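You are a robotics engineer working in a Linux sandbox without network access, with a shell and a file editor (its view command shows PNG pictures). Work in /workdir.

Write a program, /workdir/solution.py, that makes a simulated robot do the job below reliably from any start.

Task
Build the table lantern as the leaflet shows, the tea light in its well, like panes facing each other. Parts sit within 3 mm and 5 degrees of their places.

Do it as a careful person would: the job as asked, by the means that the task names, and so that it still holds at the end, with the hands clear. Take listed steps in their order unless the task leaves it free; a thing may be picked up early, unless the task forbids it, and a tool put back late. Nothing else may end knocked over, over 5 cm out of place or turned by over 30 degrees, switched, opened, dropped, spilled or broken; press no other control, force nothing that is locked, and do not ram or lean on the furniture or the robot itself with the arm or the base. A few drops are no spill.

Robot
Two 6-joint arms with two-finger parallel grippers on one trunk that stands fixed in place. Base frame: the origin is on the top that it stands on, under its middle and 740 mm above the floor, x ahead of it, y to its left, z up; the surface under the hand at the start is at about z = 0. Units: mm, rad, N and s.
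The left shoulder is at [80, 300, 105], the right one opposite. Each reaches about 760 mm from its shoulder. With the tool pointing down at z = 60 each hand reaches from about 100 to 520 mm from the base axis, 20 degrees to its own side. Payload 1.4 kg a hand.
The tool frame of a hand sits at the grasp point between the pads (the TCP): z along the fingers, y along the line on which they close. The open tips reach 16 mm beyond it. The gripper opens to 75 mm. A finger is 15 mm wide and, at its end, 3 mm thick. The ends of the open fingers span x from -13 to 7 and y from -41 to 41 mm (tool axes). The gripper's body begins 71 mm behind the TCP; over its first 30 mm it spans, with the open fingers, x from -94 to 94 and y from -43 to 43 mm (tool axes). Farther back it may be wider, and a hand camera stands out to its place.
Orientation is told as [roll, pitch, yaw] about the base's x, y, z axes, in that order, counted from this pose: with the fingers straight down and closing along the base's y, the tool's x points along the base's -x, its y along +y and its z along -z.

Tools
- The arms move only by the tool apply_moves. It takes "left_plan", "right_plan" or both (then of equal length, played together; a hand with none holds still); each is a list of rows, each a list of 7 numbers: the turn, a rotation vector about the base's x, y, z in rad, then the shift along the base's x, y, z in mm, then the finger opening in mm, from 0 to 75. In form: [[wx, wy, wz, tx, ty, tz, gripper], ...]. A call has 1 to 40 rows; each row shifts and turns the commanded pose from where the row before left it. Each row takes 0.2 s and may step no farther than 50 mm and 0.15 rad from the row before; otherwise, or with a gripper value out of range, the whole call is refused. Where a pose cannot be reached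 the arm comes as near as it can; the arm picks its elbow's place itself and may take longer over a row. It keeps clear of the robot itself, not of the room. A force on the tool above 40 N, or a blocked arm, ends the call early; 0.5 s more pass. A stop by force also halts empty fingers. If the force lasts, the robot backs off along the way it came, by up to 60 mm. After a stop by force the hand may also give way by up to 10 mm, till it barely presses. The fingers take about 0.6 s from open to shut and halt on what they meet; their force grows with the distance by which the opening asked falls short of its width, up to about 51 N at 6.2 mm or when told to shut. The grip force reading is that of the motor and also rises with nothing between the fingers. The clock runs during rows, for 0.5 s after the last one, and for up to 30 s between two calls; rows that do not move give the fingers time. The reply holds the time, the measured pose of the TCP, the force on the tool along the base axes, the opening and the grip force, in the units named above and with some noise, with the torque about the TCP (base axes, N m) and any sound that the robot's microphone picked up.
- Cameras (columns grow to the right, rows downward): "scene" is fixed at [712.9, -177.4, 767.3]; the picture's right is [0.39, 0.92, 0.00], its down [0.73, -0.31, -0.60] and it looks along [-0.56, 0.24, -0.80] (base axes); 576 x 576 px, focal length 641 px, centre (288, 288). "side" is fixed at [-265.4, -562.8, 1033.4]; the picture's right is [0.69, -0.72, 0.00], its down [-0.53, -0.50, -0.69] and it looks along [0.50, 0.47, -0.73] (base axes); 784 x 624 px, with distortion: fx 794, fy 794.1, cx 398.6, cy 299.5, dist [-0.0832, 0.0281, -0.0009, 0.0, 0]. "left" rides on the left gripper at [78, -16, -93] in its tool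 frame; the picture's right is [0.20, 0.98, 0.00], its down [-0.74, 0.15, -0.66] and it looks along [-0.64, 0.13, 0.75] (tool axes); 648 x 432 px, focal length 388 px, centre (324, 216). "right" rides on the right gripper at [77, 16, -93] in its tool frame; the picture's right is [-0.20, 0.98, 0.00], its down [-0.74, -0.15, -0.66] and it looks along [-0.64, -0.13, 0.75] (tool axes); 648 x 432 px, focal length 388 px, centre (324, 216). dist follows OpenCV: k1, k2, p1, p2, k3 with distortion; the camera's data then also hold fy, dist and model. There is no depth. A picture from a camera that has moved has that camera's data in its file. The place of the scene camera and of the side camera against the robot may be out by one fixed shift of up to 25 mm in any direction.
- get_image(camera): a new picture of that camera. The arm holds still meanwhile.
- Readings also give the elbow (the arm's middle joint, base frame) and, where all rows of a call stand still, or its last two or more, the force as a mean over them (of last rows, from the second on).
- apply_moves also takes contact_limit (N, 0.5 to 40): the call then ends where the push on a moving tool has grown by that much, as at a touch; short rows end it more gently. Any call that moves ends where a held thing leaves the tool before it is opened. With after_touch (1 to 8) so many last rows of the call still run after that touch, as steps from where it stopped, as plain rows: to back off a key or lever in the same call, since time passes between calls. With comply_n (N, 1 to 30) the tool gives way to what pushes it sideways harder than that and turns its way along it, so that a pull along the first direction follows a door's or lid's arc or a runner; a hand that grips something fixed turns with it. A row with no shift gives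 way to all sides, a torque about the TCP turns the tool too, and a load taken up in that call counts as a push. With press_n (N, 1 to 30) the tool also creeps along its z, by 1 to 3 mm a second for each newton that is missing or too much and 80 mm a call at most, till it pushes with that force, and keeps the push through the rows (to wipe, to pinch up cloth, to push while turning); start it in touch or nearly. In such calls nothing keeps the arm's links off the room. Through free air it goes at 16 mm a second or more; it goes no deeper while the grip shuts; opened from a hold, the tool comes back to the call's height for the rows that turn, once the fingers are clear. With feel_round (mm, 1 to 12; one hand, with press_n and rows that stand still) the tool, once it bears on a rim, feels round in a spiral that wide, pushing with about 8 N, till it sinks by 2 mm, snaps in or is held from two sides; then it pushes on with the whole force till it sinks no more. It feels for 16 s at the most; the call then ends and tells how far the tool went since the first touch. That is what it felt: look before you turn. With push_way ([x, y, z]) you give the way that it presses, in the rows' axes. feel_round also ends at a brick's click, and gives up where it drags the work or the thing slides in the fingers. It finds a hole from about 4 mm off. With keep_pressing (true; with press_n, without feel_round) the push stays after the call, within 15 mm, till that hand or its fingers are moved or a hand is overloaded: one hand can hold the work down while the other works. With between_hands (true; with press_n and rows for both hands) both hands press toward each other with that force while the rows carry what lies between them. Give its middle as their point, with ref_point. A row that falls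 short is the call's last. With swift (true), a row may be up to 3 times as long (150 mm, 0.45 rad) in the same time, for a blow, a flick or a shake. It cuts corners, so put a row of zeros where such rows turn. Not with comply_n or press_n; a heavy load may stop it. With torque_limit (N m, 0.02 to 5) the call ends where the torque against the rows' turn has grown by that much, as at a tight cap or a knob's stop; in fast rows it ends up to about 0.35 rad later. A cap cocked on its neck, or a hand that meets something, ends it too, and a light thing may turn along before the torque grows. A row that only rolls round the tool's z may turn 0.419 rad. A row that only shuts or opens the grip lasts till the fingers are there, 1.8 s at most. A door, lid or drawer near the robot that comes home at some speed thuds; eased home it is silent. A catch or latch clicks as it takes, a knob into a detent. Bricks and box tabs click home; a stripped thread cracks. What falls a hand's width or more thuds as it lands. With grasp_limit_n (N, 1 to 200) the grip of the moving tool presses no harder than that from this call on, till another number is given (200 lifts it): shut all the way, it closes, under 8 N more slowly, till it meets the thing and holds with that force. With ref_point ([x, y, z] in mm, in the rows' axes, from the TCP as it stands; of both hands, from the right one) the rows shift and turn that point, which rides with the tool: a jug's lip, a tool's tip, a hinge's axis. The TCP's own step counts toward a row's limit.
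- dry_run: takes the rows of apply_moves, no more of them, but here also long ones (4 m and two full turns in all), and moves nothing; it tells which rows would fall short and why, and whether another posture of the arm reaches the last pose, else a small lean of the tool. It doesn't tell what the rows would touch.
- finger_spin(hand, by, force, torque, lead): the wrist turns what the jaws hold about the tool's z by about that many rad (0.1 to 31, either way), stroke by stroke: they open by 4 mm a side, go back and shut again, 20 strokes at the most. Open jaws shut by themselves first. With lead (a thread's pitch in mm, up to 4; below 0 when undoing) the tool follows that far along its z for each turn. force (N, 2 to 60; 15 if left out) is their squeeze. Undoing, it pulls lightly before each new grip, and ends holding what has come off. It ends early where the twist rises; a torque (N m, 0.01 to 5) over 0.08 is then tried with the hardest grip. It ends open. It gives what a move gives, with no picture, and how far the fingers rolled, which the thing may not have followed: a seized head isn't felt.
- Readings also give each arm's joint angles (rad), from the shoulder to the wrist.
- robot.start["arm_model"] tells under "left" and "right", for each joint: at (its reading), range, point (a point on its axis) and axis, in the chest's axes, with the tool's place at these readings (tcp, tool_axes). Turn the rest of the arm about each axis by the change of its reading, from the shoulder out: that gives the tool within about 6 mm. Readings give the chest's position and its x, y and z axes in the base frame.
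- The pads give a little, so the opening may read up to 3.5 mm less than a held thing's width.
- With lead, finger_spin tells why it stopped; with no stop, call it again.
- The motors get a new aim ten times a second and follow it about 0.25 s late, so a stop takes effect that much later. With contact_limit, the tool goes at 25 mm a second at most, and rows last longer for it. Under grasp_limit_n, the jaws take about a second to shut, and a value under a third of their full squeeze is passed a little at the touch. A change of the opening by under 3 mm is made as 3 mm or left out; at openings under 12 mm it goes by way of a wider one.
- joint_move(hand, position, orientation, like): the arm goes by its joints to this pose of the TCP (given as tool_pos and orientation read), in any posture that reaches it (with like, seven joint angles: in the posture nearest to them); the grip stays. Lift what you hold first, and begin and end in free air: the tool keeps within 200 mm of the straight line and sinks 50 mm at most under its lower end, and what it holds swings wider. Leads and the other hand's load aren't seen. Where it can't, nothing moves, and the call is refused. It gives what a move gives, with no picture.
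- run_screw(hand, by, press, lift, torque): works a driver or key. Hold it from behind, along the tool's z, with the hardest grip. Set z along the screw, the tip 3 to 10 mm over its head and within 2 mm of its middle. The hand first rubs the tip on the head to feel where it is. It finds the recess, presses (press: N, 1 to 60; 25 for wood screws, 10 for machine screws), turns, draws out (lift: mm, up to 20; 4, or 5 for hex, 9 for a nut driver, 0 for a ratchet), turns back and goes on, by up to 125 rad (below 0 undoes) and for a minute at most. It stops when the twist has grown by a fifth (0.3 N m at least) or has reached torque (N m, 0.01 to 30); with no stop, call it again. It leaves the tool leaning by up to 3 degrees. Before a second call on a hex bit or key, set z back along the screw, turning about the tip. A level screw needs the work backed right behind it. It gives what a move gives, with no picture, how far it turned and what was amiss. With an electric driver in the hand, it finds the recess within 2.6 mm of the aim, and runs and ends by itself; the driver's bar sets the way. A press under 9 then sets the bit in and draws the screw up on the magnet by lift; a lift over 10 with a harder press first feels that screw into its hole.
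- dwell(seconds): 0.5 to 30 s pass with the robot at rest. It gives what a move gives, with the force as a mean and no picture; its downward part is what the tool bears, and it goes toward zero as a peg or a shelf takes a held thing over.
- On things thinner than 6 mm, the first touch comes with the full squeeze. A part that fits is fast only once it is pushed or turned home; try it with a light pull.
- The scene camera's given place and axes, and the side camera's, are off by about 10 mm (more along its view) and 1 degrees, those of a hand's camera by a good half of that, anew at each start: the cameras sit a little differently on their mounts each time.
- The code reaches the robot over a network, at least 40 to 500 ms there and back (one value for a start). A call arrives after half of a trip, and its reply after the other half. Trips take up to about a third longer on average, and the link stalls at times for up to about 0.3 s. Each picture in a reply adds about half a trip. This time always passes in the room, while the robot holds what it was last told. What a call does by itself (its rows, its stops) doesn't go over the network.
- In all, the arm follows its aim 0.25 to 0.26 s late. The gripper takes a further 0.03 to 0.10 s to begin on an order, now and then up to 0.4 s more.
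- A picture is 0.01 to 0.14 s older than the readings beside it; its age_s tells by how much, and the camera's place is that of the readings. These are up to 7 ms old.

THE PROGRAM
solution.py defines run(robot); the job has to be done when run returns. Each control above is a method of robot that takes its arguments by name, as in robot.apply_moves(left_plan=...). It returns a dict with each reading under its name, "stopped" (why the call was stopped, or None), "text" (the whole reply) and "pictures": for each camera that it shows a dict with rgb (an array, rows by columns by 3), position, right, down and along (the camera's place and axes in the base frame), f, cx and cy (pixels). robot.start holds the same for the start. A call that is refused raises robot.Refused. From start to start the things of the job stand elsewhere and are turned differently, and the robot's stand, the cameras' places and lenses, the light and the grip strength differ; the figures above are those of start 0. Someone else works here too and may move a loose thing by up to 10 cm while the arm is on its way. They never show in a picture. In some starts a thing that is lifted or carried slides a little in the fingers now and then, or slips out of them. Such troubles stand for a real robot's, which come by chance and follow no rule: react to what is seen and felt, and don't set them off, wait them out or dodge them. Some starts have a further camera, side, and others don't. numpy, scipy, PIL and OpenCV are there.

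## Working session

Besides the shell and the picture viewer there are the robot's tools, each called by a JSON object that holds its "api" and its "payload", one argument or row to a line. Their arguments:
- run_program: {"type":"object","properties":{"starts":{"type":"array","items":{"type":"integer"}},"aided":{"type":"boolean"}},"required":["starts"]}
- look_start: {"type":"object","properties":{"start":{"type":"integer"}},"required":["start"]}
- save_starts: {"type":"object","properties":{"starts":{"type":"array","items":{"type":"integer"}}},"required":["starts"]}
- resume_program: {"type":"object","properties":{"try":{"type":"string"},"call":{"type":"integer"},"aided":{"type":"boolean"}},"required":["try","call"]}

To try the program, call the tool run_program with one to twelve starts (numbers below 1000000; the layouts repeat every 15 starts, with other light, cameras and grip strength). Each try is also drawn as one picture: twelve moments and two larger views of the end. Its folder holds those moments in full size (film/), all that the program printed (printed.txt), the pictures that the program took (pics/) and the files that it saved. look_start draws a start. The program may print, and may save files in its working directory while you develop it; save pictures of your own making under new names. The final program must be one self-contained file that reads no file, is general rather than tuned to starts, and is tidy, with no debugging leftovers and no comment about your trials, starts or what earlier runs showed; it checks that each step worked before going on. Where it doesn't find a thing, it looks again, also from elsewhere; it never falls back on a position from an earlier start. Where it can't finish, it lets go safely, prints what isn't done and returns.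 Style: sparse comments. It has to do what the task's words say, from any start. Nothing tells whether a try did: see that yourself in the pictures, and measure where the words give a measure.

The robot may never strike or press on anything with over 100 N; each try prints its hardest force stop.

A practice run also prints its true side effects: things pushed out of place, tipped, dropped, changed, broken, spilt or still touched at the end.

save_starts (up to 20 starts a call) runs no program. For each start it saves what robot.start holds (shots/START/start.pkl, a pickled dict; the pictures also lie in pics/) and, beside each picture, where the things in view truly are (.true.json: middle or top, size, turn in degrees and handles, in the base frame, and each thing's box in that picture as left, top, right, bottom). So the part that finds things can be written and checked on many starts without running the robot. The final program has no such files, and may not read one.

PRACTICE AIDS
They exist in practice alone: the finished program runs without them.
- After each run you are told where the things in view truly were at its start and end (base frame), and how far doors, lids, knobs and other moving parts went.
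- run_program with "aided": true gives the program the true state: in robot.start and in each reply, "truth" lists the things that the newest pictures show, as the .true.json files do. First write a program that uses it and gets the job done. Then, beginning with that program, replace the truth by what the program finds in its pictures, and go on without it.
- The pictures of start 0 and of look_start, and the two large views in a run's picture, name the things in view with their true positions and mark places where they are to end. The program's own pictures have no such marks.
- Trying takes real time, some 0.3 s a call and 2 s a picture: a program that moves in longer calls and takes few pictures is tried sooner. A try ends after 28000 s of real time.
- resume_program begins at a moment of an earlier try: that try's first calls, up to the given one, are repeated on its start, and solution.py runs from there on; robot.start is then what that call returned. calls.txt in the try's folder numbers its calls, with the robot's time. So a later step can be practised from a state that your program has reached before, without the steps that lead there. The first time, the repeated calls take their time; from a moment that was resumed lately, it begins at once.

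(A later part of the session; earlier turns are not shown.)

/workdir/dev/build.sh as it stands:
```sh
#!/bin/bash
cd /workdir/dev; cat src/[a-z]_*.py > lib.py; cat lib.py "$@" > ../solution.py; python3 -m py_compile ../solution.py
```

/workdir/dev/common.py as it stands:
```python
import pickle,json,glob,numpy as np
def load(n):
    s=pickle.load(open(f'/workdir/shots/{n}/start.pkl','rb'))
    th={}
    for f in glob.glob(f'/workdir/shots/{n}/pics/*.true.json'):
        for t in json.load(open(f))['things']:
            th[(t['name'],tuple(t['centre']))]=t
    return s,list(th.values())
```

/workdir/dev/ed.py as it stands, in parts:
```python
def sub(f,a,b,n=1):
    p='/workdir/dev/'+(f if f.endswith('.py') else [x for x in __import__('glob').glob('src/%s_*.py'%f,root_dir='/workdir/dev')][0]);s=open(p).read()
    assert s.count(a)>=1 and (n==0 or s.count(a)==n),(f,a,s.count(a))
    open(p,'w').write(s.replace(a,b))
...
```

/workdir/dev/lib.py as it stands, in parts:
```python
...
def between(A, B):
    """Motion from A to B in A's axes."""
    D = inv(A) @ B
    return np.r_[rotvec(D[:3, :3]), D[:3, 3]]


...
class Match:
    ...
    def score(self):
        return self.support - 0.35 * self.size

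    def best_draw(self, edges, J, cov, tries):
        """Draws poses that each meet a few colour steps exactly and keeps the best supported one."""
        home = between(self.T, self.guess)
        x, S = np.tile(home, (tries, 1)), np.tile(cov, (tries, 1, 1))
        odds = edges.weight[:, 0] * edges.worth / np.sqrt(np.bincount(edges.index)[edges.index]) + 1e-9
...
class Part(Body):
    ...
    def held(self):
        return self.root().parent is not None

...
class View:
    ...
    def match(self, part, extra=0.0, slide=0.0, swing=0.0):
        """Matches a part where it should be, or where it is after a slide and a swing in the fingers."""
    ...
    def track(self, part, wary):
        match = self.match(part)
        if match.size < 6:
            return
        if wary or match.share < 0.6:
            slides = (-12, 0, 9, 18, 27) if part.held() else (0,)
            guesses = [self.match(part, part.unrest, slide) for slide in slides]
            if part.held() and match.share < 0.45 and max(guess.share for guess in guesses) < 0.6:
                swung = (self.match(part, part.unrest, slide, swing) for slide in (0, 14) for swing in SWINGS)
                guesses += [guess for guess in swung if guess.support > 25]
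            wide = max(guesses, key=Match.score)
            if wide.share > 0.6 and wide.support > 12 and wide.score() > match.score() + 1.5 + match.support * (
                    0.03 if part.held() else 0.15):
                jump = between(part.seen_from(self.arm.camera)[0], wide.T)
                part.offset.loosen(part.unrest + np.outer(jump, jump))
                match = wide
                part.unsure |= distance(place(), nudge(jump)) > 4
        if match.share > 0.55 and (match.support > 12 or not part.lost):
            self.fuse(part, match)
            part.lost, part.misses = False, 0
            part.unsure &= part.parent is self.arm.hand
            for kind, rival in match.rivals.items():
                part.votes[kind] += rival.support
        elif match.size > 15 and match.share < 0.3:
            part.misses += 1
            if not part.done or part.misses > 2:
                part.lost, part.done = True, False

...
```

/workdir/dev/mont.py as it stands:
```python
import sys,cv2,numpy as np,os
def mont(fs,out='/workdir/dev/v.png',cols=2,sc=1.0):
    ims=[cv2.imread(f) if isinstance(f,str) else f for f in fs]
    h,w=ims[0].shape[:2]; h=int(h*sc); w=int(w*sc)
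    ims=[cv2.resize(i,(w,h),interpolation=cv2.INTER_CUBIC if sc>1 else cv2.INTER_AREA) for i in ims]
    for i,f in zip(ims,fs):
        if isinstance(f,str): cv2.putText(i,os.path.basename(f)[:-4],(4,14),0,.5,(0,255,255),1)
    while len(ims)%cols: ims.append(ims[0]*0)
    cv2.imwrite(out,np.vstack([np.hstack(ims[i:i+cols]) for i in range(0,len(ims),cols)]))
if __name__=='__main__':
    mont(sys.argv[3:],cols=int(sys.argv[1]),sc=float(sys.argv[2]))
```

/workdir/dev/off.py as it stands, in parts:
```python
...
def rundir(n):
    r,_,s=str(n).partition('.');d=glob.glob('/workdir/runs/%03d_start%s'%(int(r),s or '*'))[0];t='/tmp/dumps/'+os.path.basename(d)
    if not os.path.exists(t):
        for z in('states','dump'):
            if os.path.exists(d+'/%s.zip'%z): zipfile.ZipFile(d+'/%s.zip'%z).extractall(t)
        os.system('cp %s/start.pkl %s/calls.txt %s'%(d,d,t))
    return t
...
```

```bash
cd /workdir/dev && cat > /tmp/e.py <<'EOF'
from ed import *
sub('d', '''        return self.support - 0.35 * self.size
''', '''        return self.support - 0.35 * self.size

    def surprise(self):
        way = between(self.T, self.guess)
        return way @ self.stiff @ way
''')
sub('h', '''            if wide.share > 0.6 and wide.support > 12 and wide.score() > match.score() + 1.5 + match.support * (
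                    0.03 if part.held() else 0.15):
''', '''            margin = 0.03 * match.support if part.held() else 0.15 * match.support + 0.3 * wide.surprise()
            if wide.share > 0.6 and wide.support > 12 and wide.score() > match.score() + 1.5 + margin:
''')
EOF
PYTHONPATH=. python3 /tmp/e.py; ./build.sh debug.py p6.py; cat src/f_arm.py src/g_space.py; cat ev.sh lg.sh
```

```text
# ---------------------------------------------------------------- arms

def read_pose(reply, side):
    return pose(Rotation.from_euler("xyz", reply[side + "_orientation"]).as_matrix() @ DOWN, reply[side + "_tool_pos"])


class Chain:
    """The nominal kinematics of an arm."""

    AXES = (2, 1, 1, 1, 0, 2)

    def __init__(self, model, chest):
        points, axes = np.array(model["point"])[JOINTS] + chest, np.array(model["axis"])[JOINTS]
        tool = pose(Rotation.from_matrix(np.transpose(model["tool_axes"])).as_matrix(), np.add(model["tcp"], chest))
        wrist = points[5] + axes[5] * ((points[4] - points[5]) @ axes[5])
        self.foot = np.r_[points[0, :2], 0]
        self.lengths = norm([points[2] - points[1], points[3] - points[2], wrist - points[3]], axis=1)
        self.shoulder = np.array([norm(points[1, :2] - points[0, :2]), 0, points[1, 2]])
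        self.links = [self.foot, self.shoulder, *np.outer(self.lengths, UP), np.zeros(3)]
        self.reach = -apply(inv(tool), wrist)
        q = self.solve(tool)
        signs = np.sign([F[:3, k] @ axis for F, k, axis in zip(self.frames(q), self.AXES, axes)])
        room = (np.array(model["range"])[JOINTS] - np.array(model["at"])[JOINTS, None]) * signs[:, None]
        self.low, self.high = q + room.min(1), q + room.max(1)

    def frames(self, q):
        """The poses of the six links and the tool, for any stack of joint angles."""
        T, out = np.eye(4), []
        for j, k in enumerate(self.AXES):
            S = np.broadcast_to(place(*self.links[j]), q.shape[:-1] + (4, 4)).copy()
            a, b = (k + 1) % 3, (k + 2) % 3
            S[..., a, a] = S[..., b, b] = np.cos(q[..., j])
            S[..., b, a] = np.sin(q[..., j])
            S[..., a, b] = -S[..., b, a]
            T = T @ S
            out.append(T)
        return out + [T @ place(*self.reach)]

    def tool(self, q):
        return self.frames(q)[-1]

    def solve(self, T):
        upper, fore, drop = self.lengths
        x, y, z = np.moveaxis(T[..., :3, 3] - T[..., :3, :3] @ self.reach - self.foot, -1, 0)
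        turn = np.arctan2(y, x)
        c, s = np.cos(turn)[..., None], np.sin(turn)[..., None]
        ahead, across = c * T[..., 0, :3] + s * T[..., 1, :3], c * T[..., 1, :3] - s * T[..., 0, :3]
        pitch = np.arctan2(ahead[..., 2], T[..., 2, 2]) % (2 * np.pi)
        r, z = np.hypot(x, y) - self.shoulder[0] - drop * np.sin(pitch), z - self.shoulder[2] - drop * np.cos(pitch)
        elbow = np.arccos(np.clip((r * r + z * z - upper ** 2 - fore ** 2) / (2 * upper * fore), -1, 1))
        lift = np.arctan2(r, z) - np.arctan2(fore * np.sin(elbow), upper + fore * np.cos(elbow))
        return np.stack([turn, lift, elbow, pitch - lift - elbow, -np.arcsin(np.clip(across[..., 2], -1, 1)),
                         np.arctan2(across[..., 0], across[..., 1])], -1)

    def room(self, q):
        """The angle left to the nearest joint limit or singular posture."""
        limits = np.minimum(q - self.low, self.high - q).min(-1)
        return np.minimum(limits, np.minimum(0.4 * (q[..., 2] - 0.25), 0.7 * (1.35 - np.abs(q[..., 4]))))

    def jacobian(self, q):
        *links, T = self.frames(q)
        axes = np.array([F[:3, k] for F, k in zip(links, self.AXES)])
        levers = T[:3, 3] - np.array([F[:3, 3] for F in links])
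        return np.vstack([(axes @ T[:3, :3]).T, (np.cross(axes, levers) @ T[:3, :3]).T])


# Per joint, in degrees: zero error, gain error, sag and play; their usual size and their spread.
JOINT_ERROR = np.array([[0] * 6, [0] * 6, [0, 0.3, 0.4, 2.9, 0, 0], [0.14, 0.04, 0.02, 0.02, 0.1, 0.04]])
JOINT_DOUBT = np.array([[0.7, 0.7, 0.7, 2.8, 2.8, 2.8], [0.2] * 6, [0.01, 0.2, 0.3, 2, 0.01, 0.01], [0.05] * 6])
STICK = np.array([4, 9, 4, 4, 5, 5]) * 1e-3
LEVER = np.array([400, 400, 330, 240, 200, 170.0])
WOBBLE = spread(0.12, 0.5)
OPEN = 75.0
LINK_BALLS = [np.array(balls, float) for balls in (
    [(0, 0, 35, 50), (20, 0, 105, 48)],
    [(0, 0, z, 40) for z in np.linspace(60, 264, 5)],
    [(58 * t - 58, 0, 14 + 238 * t, 38) for t in np.linspace(0, 0.8, 5)],
    [(0, 0, 0, 48), (0, 0, 74, 44), (-65, 0, 74, 42), (-50, 0, 30, 40)])]


def stride(way):
    """About how far the hand travels for a change of the joint angles."""
    return norm(way * LEVER, axis=-1)


def carry(F, balls):
    """Balls (centre, radius) that ride on a pose, or on a stack of poses."""
    centres = balls[:, :3] @ np.swapaxes(F[..., :3, :3], -1, -2) + F[..., None, :3, 3]
    return np.concatenate([centres, balls[:, 3:] + 0 * centres[..., :1]], -1)


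def apart(first, second):
    return (cdist(first[:, :3], second[:, :3]) - first[:, 3:] - second[:, 3]).min()


class Arm:
    """An arm with its errors: where the hand truly is for the joint angles that the motors read."""

    def __init__(self, robot, belief, side):
        self.robot, self.side = robot, side
        self.chain = Chain(robot.start["arm_model"][side], robot.start["chest position"])
        self.command = read_pose(robot.start, side)
        self.q = self.first_q = self.chain.solve(self.command)
        self.play = np.zeros(6)
        self.gap = self.opening = float(np.clip(robot.start[side + "_finger_gap"], 0, OPEN))
        self.stand = Body(belief, None, place(*self.chain.foot), spread((0.5, 0.9, 0.8), (13, 8, 5)))
        self.joints = Unknown(belief, JOINT_ERROR.ravel() * DEG, np.diag((JOINT_DOUBT.ravel() * DEG) ** 2))
        self.hand = Body(belief, Body(belief, self, place(z=-1), spread(0.3, 1.2)), place(), WOBBLE)
        self.plate = np.array([[*self.chain.foot + (0, y, 10), 58] for y in (-100, -50, 50, 100)])
        self.lens = Picture(robot.start["pictures"][side])
        self.greens = TABLE_COLOUR[None]
        self.mount = inv(self.command) @ self.lens.told
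        self.camera = Body(belief, self.hand, self.mount, spread(0.5, (4, 4, 7)))

    def terms(self, q):
        moments = np.zeros_like(q)
        weights = np.sin(np.cumsum(q[..., 1:4], -1)) * [1.22, 0.69, 0.165]
        moments[..., 3:0:-1] = np.cumsum(weights[..., ::-1], -1)
        return np.stack(np.broadcast_arrays(1.0, q - self.first_q, moments, -self.play), -2)

    def bias(self, q):
        return (self.terms(q) * self.joints.value.reshape(4, 6)).sum(-2)

    def origin(self):
        return self.stand.pose() @ place(*-self.chain.foot)

    def tip(self):
        return self.hand.parent.offset.value @ self.hand.offset.value

    def pose(self):
        return self.origin() @ self.chain.tool(self.q + self.bias(self.q))

    def slope(self):
        H = adjoint(inv(self.pose()) @ self.stand.pose()) @ self.stand.slope()
        J = self.chain.jacobian(self.q + self.bias(self.q))
        H[:, self.joints.span] = np.hstack([J * term for term in self.terms(self.q)])
        return H

    def solve(self, T):
        """The readings at which the hand truly has this pose."""
        true = self.chain.solve(inv(self.origin()) @ T @ inv(self.tip()))
        return true - self.bias(true - self.bias(true))

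    def posture(self, q):
        """The balls that fill the links, and the pose of the hand."""
        origin = self.origin()
        frames = [origin @ F for F in self.chain.frames(q + self.bias(q))]
        return np.concatenate([carry(F, b) for F, b in zip(frames, LINK_BALLS)], -2), frames[-1] @ self.tip()

    def gripper(self, gap):
        return hand_balls(round(gap), tuple(self.mount[:3, 3]))

    def sense(self, reading, aims=()):
        """Takes in a new reading; the aims on the way tell on which side of its play each joint lies."""
        travelled = 0.0
        for aim, slack in [(aim, 2 * STICK) for aim in aims] + [(self.chain.solve(reading), 0)]:
            way = np.clip(self.q, aim - slack, aim + slack) - self.q
            self.q, self.play = self.q + way, np.clip(self.play + way / 0.002, -1, 1)
            travelled += stride(way)
        self.unsettle(np.exp(-travelled / 120))

    def unsettle(self, keep):
        self.hand.offset.value = nudge(between(place(), self.hand.offset.value) * keep)
        self.hand.offset.fade(keep, WOBBLE)

    def picture(self):
        picture = Picture(self.robot.get_image(camera=self.side)["pictures"][self.side])
        if len(self.greens) == 1:
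            self.mount = inv(read_pose(self.robot.dwell(seconds=0.5), self.side)) @ picture.told
        self.sense(picture.told @ inv(self.mount))
        # The table top serves as the reference that takes out this camera's colour cast.
        self.greens = np.vstack([self.greens, picture.table_colours()])[-8000:]
        picture.rgb *= TABLE_COLOUR / np.median(self.greens, 0)
        return picture

    def send(self, aims, **options):
        """Commands these joint angles in turn."""
        rows = []
        for T in self.chain.tool(np.clip(aims, self.chain.low + 0.002, self.chain.high - 0.002)):
            turn, shift = rotvec(T[:3, :3] @ self.command[:3, :3].T), (T - self.command)[:3, 3]
            count = int(max(norm(turn) / 0.14, norm(shift) / 45)) + 1
            rows += [np.r_[turn / count, shift / count, self.opening].round(6).tolist()] * count
            self.command = T
        for first in range(0, len(rows), 40):
            try:
                reply = self.robot.apply_moves(**{self.side + "_plan": rows[first:first + 40]}, **options)
            except self.robot.Refused as refusal:
                reply = {**self.robot.dwell(seconds=0.5), "stopped": f"refused, {refusal}"}
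            reading, self.gap = read_pose(reply, self.side), reply[self.side + "_finger_gap"]
            trouble = reply["stopped"] or next((key for key in reply if "out of reach" in key), None)
            if trouble:
                self.sense(reading)
                self.command = reading
                raise Failed(f"the {self.side} arm stopped: {trouble}")
        self.sense(reading, aims)

    def lead(self):
        return self.chain.solve(self.command) - self.q

    def true_up(self):
        """In free air a joint trails its command by its friction. More than that is an error in the record of it."""
        excess = self.lead() - self.play * STICK
        self.command = self.chain.tool(self.q + self.lead() - excess * (1 if np.abs(excess).max() > 0.05 else 0.15))

    def fingers(self, opening, **options):
        if opening != self.opening:
            self.opening = opening
            self.send([self.q + self.lead()] * 2, **options)

    def relax(self):
        """Takes the lead out of the command, so that the hand neither pushes nor creeps."""
        self.send([self.q + np.clip(self.lead(), -STICK, STICK) / 4])

    def line(self, start, goal, step):
        way = between(start, goal)
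        rows = int(np.ceil(max(norm(way[3:]), 250 * norm(way[:3]), 0.01) / step))
        return self.solve(np.array([start @ nudge(way * t) for t in np.linspace(0, 1, rows + 1)]))

    def glide(self, goal, step=6.0):
        """Moves the hand straight to a pose, each joint led by its friction. That also bounds the push."""
        path = self.line(self.hand.pose(), goal, step)
        if self.chain.room(path[1:]).min() < min(-0.01, self.chain.room(self.q) - 0.01):
            raise Failed(f"the {self.side} arm can't reach that far")
        way = np.diff(path, axis=0)
        sign, lead = np.sign(way), self.lead()
        ahead = sign * np.clip(sign * lead, 0.7 * STICK, 2.5 * STICK)
        self.send(path[1:] + np.where(np.abs(way) * len(way) > 6e-4, ahead, np.clip(lead, -STICK, STICK) / 2))


# ---------------------------------------------------------------- free space

MARGIN = 20.0
WIDE_MARGIN = 38.0
MAST = np.array([(0, 0, 20, 58)] + [(-10, 0, z, 46) for z in range(70, 700, 50)], float)


def steps(a, b, length):
    return np.linspace(a, b, int(stride(b - a) / length) + 2)


class Space:
    """What an arm has to keep clear of. hand: the balls of its gripper and load; floor: the hand's least height."""

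    def __init__(self, arm, hand, boxes, balls, floor):
        self.arm, self.hand, self.balls = arm, hand, balls
        self.floor = min(floor, (carry(arm.hand.pose(), hand) @ [0, 0, 1, -1]).min() - MARGIN - 5)
        poses = np.array([inv(T) for T, _ in boxes], np.float32)
        self.axes, self.shifts = poses[:, :3, :3].transpose(1, 2, 0), poses[:, :3, 3].T[:, None]
        self.halves = np.array([half for _, half in boxes], np.float32).T[:, None]

    def clearance(self, Q, **allowances):
        return self.clearances(Q, **allowances).min(1)

    def clearances(self, Q, fingers=0.0, load=0.0):
        """Per posture, the distance to loose things and to all else; fingers and load count as so much farther off."""
        links, T = self.arm.posture(Q)
        hand = carry(T, self.hand)
        hand[..., 3] -= fingers * (self.hand[:, 3] < 6) + load * (self.hand[:, 3] == LOAD_BALL)
        moving = np.concatenate([links[:, 3:], hand], 1)
        P = moving[..., :3].reshape(-1, 3).astype(np.float32)
        to_boxes = np.sqrt((np.maximum(np.abs(P @ self.axes + self.shifts) - self.halves, 0) ** 2).sum(0).min(1))
        to_balls = (cdist(P, self.balls[:, :3]) - self.balls[:, 3]).min(1)
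        loose, fixed = (np.reshape([to_boxes, np.minimum(to_balls, P[:, 2])], (2, len(Q), -1)) - moving[..., 3]).min(2)
        bulk, trunk = hand[:, self.hand[:, 3] > 9, None], links[:, None, :7]
        own = norm(bulk[..., :3] - trunk[..., :3], axis=3) - bulk[..., 3] - trunk[..., 3] + 8
        height = (hand[..., 2] - hand[..., 3]).min(1) - self.floor
        return np.c_[loose, np.min([fixed, own.min((1, 2)), height, 300 * self.arm.chain.room(Q)], 0)]

    def route(self, start, goal):
        """Joint angles to pass on a free way, from two random trees; None if there is none."""
        ends = np.array([start, goal])
        tight, margins = self.clearances(ends) - 2, np.array([WIDE_MARGIN, MARGIN])

        def reach(a, b):
            Q = steps(a, b, 12)
            need = np.minimum((tight + 0.2 * stride(Q[:, None] - ends)[..., None]).min(1), margins)
            for first in range(1, len(Q), 12):
                blocked = np.flatnonzero((self.clearances(Q[first:first + 12]) < need[first:first + 12]).any(1))
                if len(blocked):
                    return Q[first + blocked[0] - 1], False
            return b, True

        def grow(tree, target):
            branch = tree[stride(np.array([branch[-1] for branch in tree]) - target).argmin()]
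            end, arrived = reach(branch[-1], target)
            tree.append(branch + [end])
            return arrived

        trees = [[start]], [[goal]]
        for k in range(700):
            if grow(trees[k % 2], trees[1 - k % 2][-1][-1]):
                path = trees[0][-1] + trees[1][-1][-2::-1]
                break
            margins = np.maximum(margins - 0.1, MARGIN)
            above = place(*RNG.normal([0, 0, 70], [30, 30, 40])) @ self.arm.posture(ends[k % 2])[1]
            anywhere = RNG.normal(start + (goal - start) * RNG.random(), 0.25 + k / 1000)
            target = RNG.normal(self.arm.solve(above), 0.1) if RNG.random() < 0.5 else anywhere
            grow(trees[k % 2], np.clip(target, self.arm.chain.low + 0.1, self.arm.chain.high - 0.1))
        else:
            return None
        for _ in range(50 if len(path) > 2 else 0):
            i, j = np.sort(RNG.choice(len(path) - 1, 2, replace=False))
            a, b = (path[k] + (path[k + 1] - path[k]) * RNG.random() for k in (i, j))
            if reach(a, b)[1]:
                path = path[:i + 1] + [a, b] + path[j + 1:]
        return path

    def travel(self, goal, short=0.0):
        """Goes there, or to so far short of it, on a free way: slowly near things and at both ends."""
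        free = self.arm.chain.room(goal) > 0 and self.clearance(goal[None], fingers=9, load=99)[0] > -5
        path = self.route(self.arm.q, goal) if free else None
        if path is None:
            raise Failed(f"no free way for the {self.arm.side} arm")
        Q = np.vstack([steps(a, b, 8) for a, b in zip(path, path[1:])])
        lengths = stride(np.diff(Q, axis=0, prepend=Q[:1]))
        gone = np.cumsum(lengths)
        if gone[-1] < short + 12:
            return
        Q, lengths, gone = (values[gone <= gone[-1] - short] for values in (Q, lengths, gone))
        pace = np.minimum(np.clip(self.clearance(Q), 10, 34), 6 + 3 * np.sqrt(np.minimum(gone, gone[-1] - gone)))
        time = np.cumsum(lengths / pace)
        ticks = np.linspace(0, time[-1], int(time[-1]) + 2)
        aims = np.transpose([np.interp(ticks, time, angles) for angles in Q.T])
        self.arm.send(aims[1:] + np.clip(3 * np.diff(aims, axis=0), -STICK, STICK))
        self.arm.true_up()


#!/bin/bash
# ev.sh run : events of all starts
for d in /workdir/runs/$(printf %03d $1)_start*; do echo == ${d##*start}; grep -E "REPLY|FAILED|HANDOVER|BACK" $d/log.txt | grep -v 'head pan' | sed 's/  */ /g' | cut -c1-${W:-150} | head -${N:-14}; done
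#!/bin/bash
# lg.sh run[.start] [from-call] [to-call] [grep -v pattern]
r=${1%.*}; s='*'; [[ $1 == *.* ]] && s=start${1#*.}
f=$(ls -d /workdir/runs/$(printf %03d $r)_$s | head -1)/log.txt
awk -v a=${2:-0} -v b=${3:-99999} '{ if (match($0,/^\[[0-9]+/)) c=substr($0,2,RLENGTH-1)+0; if (c>=a && c<=b) print }' $f | grep -v '^\[.*s\]     ' | grep -v '^    ' | grep -v "head pan" | grep -Ev "${4:-zzzz}" | sed 's/  */ /g; s/\[ /[/g; s/\. / /g; s/\.\]/]/g' | cut -c1-${W:-200} | head -${N:-70}
```

```bash
ls /workdir/runs/037_start67 /workdir/runs/037_start67/film
```

```text
/workdir/runs/037_start67:
calls.txt
dump.zip
film
film.png
log.txt
printed.txt
solution.py
start.pkl
states.zip

/workdir/runs/037_start67/film:
00_0s.png
01_29s.png
02_78s.png
03_105s.png
04_134s.png
05_193s.png
06_241s.png
07_341s.png
08_425s.png
09_526s.png
10_732s.png
11_783s.png
```

```bash
cd /workdir/dev && python3 -c "
from PIL import Image
for s in (67,72,73):
    im=Image.open('/workdir/runs/037_start%d/film.png'%s); print(im.size)
"; cat > /tmp/l.py <<'EOF'
exec(open('/workdir/dev/off.py').read())
fs=[]
for r in ('37.67','37.72','37.73'):
    f=sorted(glob.glob(rundir(r)+'/st/p*.pkl'))
    for k in (f[-1],):
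        p=list(pickle.load(open(k,'rb')).values())[0]; im=cv2.imdecode(p['rgb'],1)[...,::-1]; n='/tmp/off/%s.png'%r; cv2.imwrite(n,im); fs.append(n)
print(*fs)
EOF
python3 mont.py 3 0.9 $(python3 /tmp/l.py)
```

```text
(1280, 1000)
(1280, 1000)
(1280, 1000)
```

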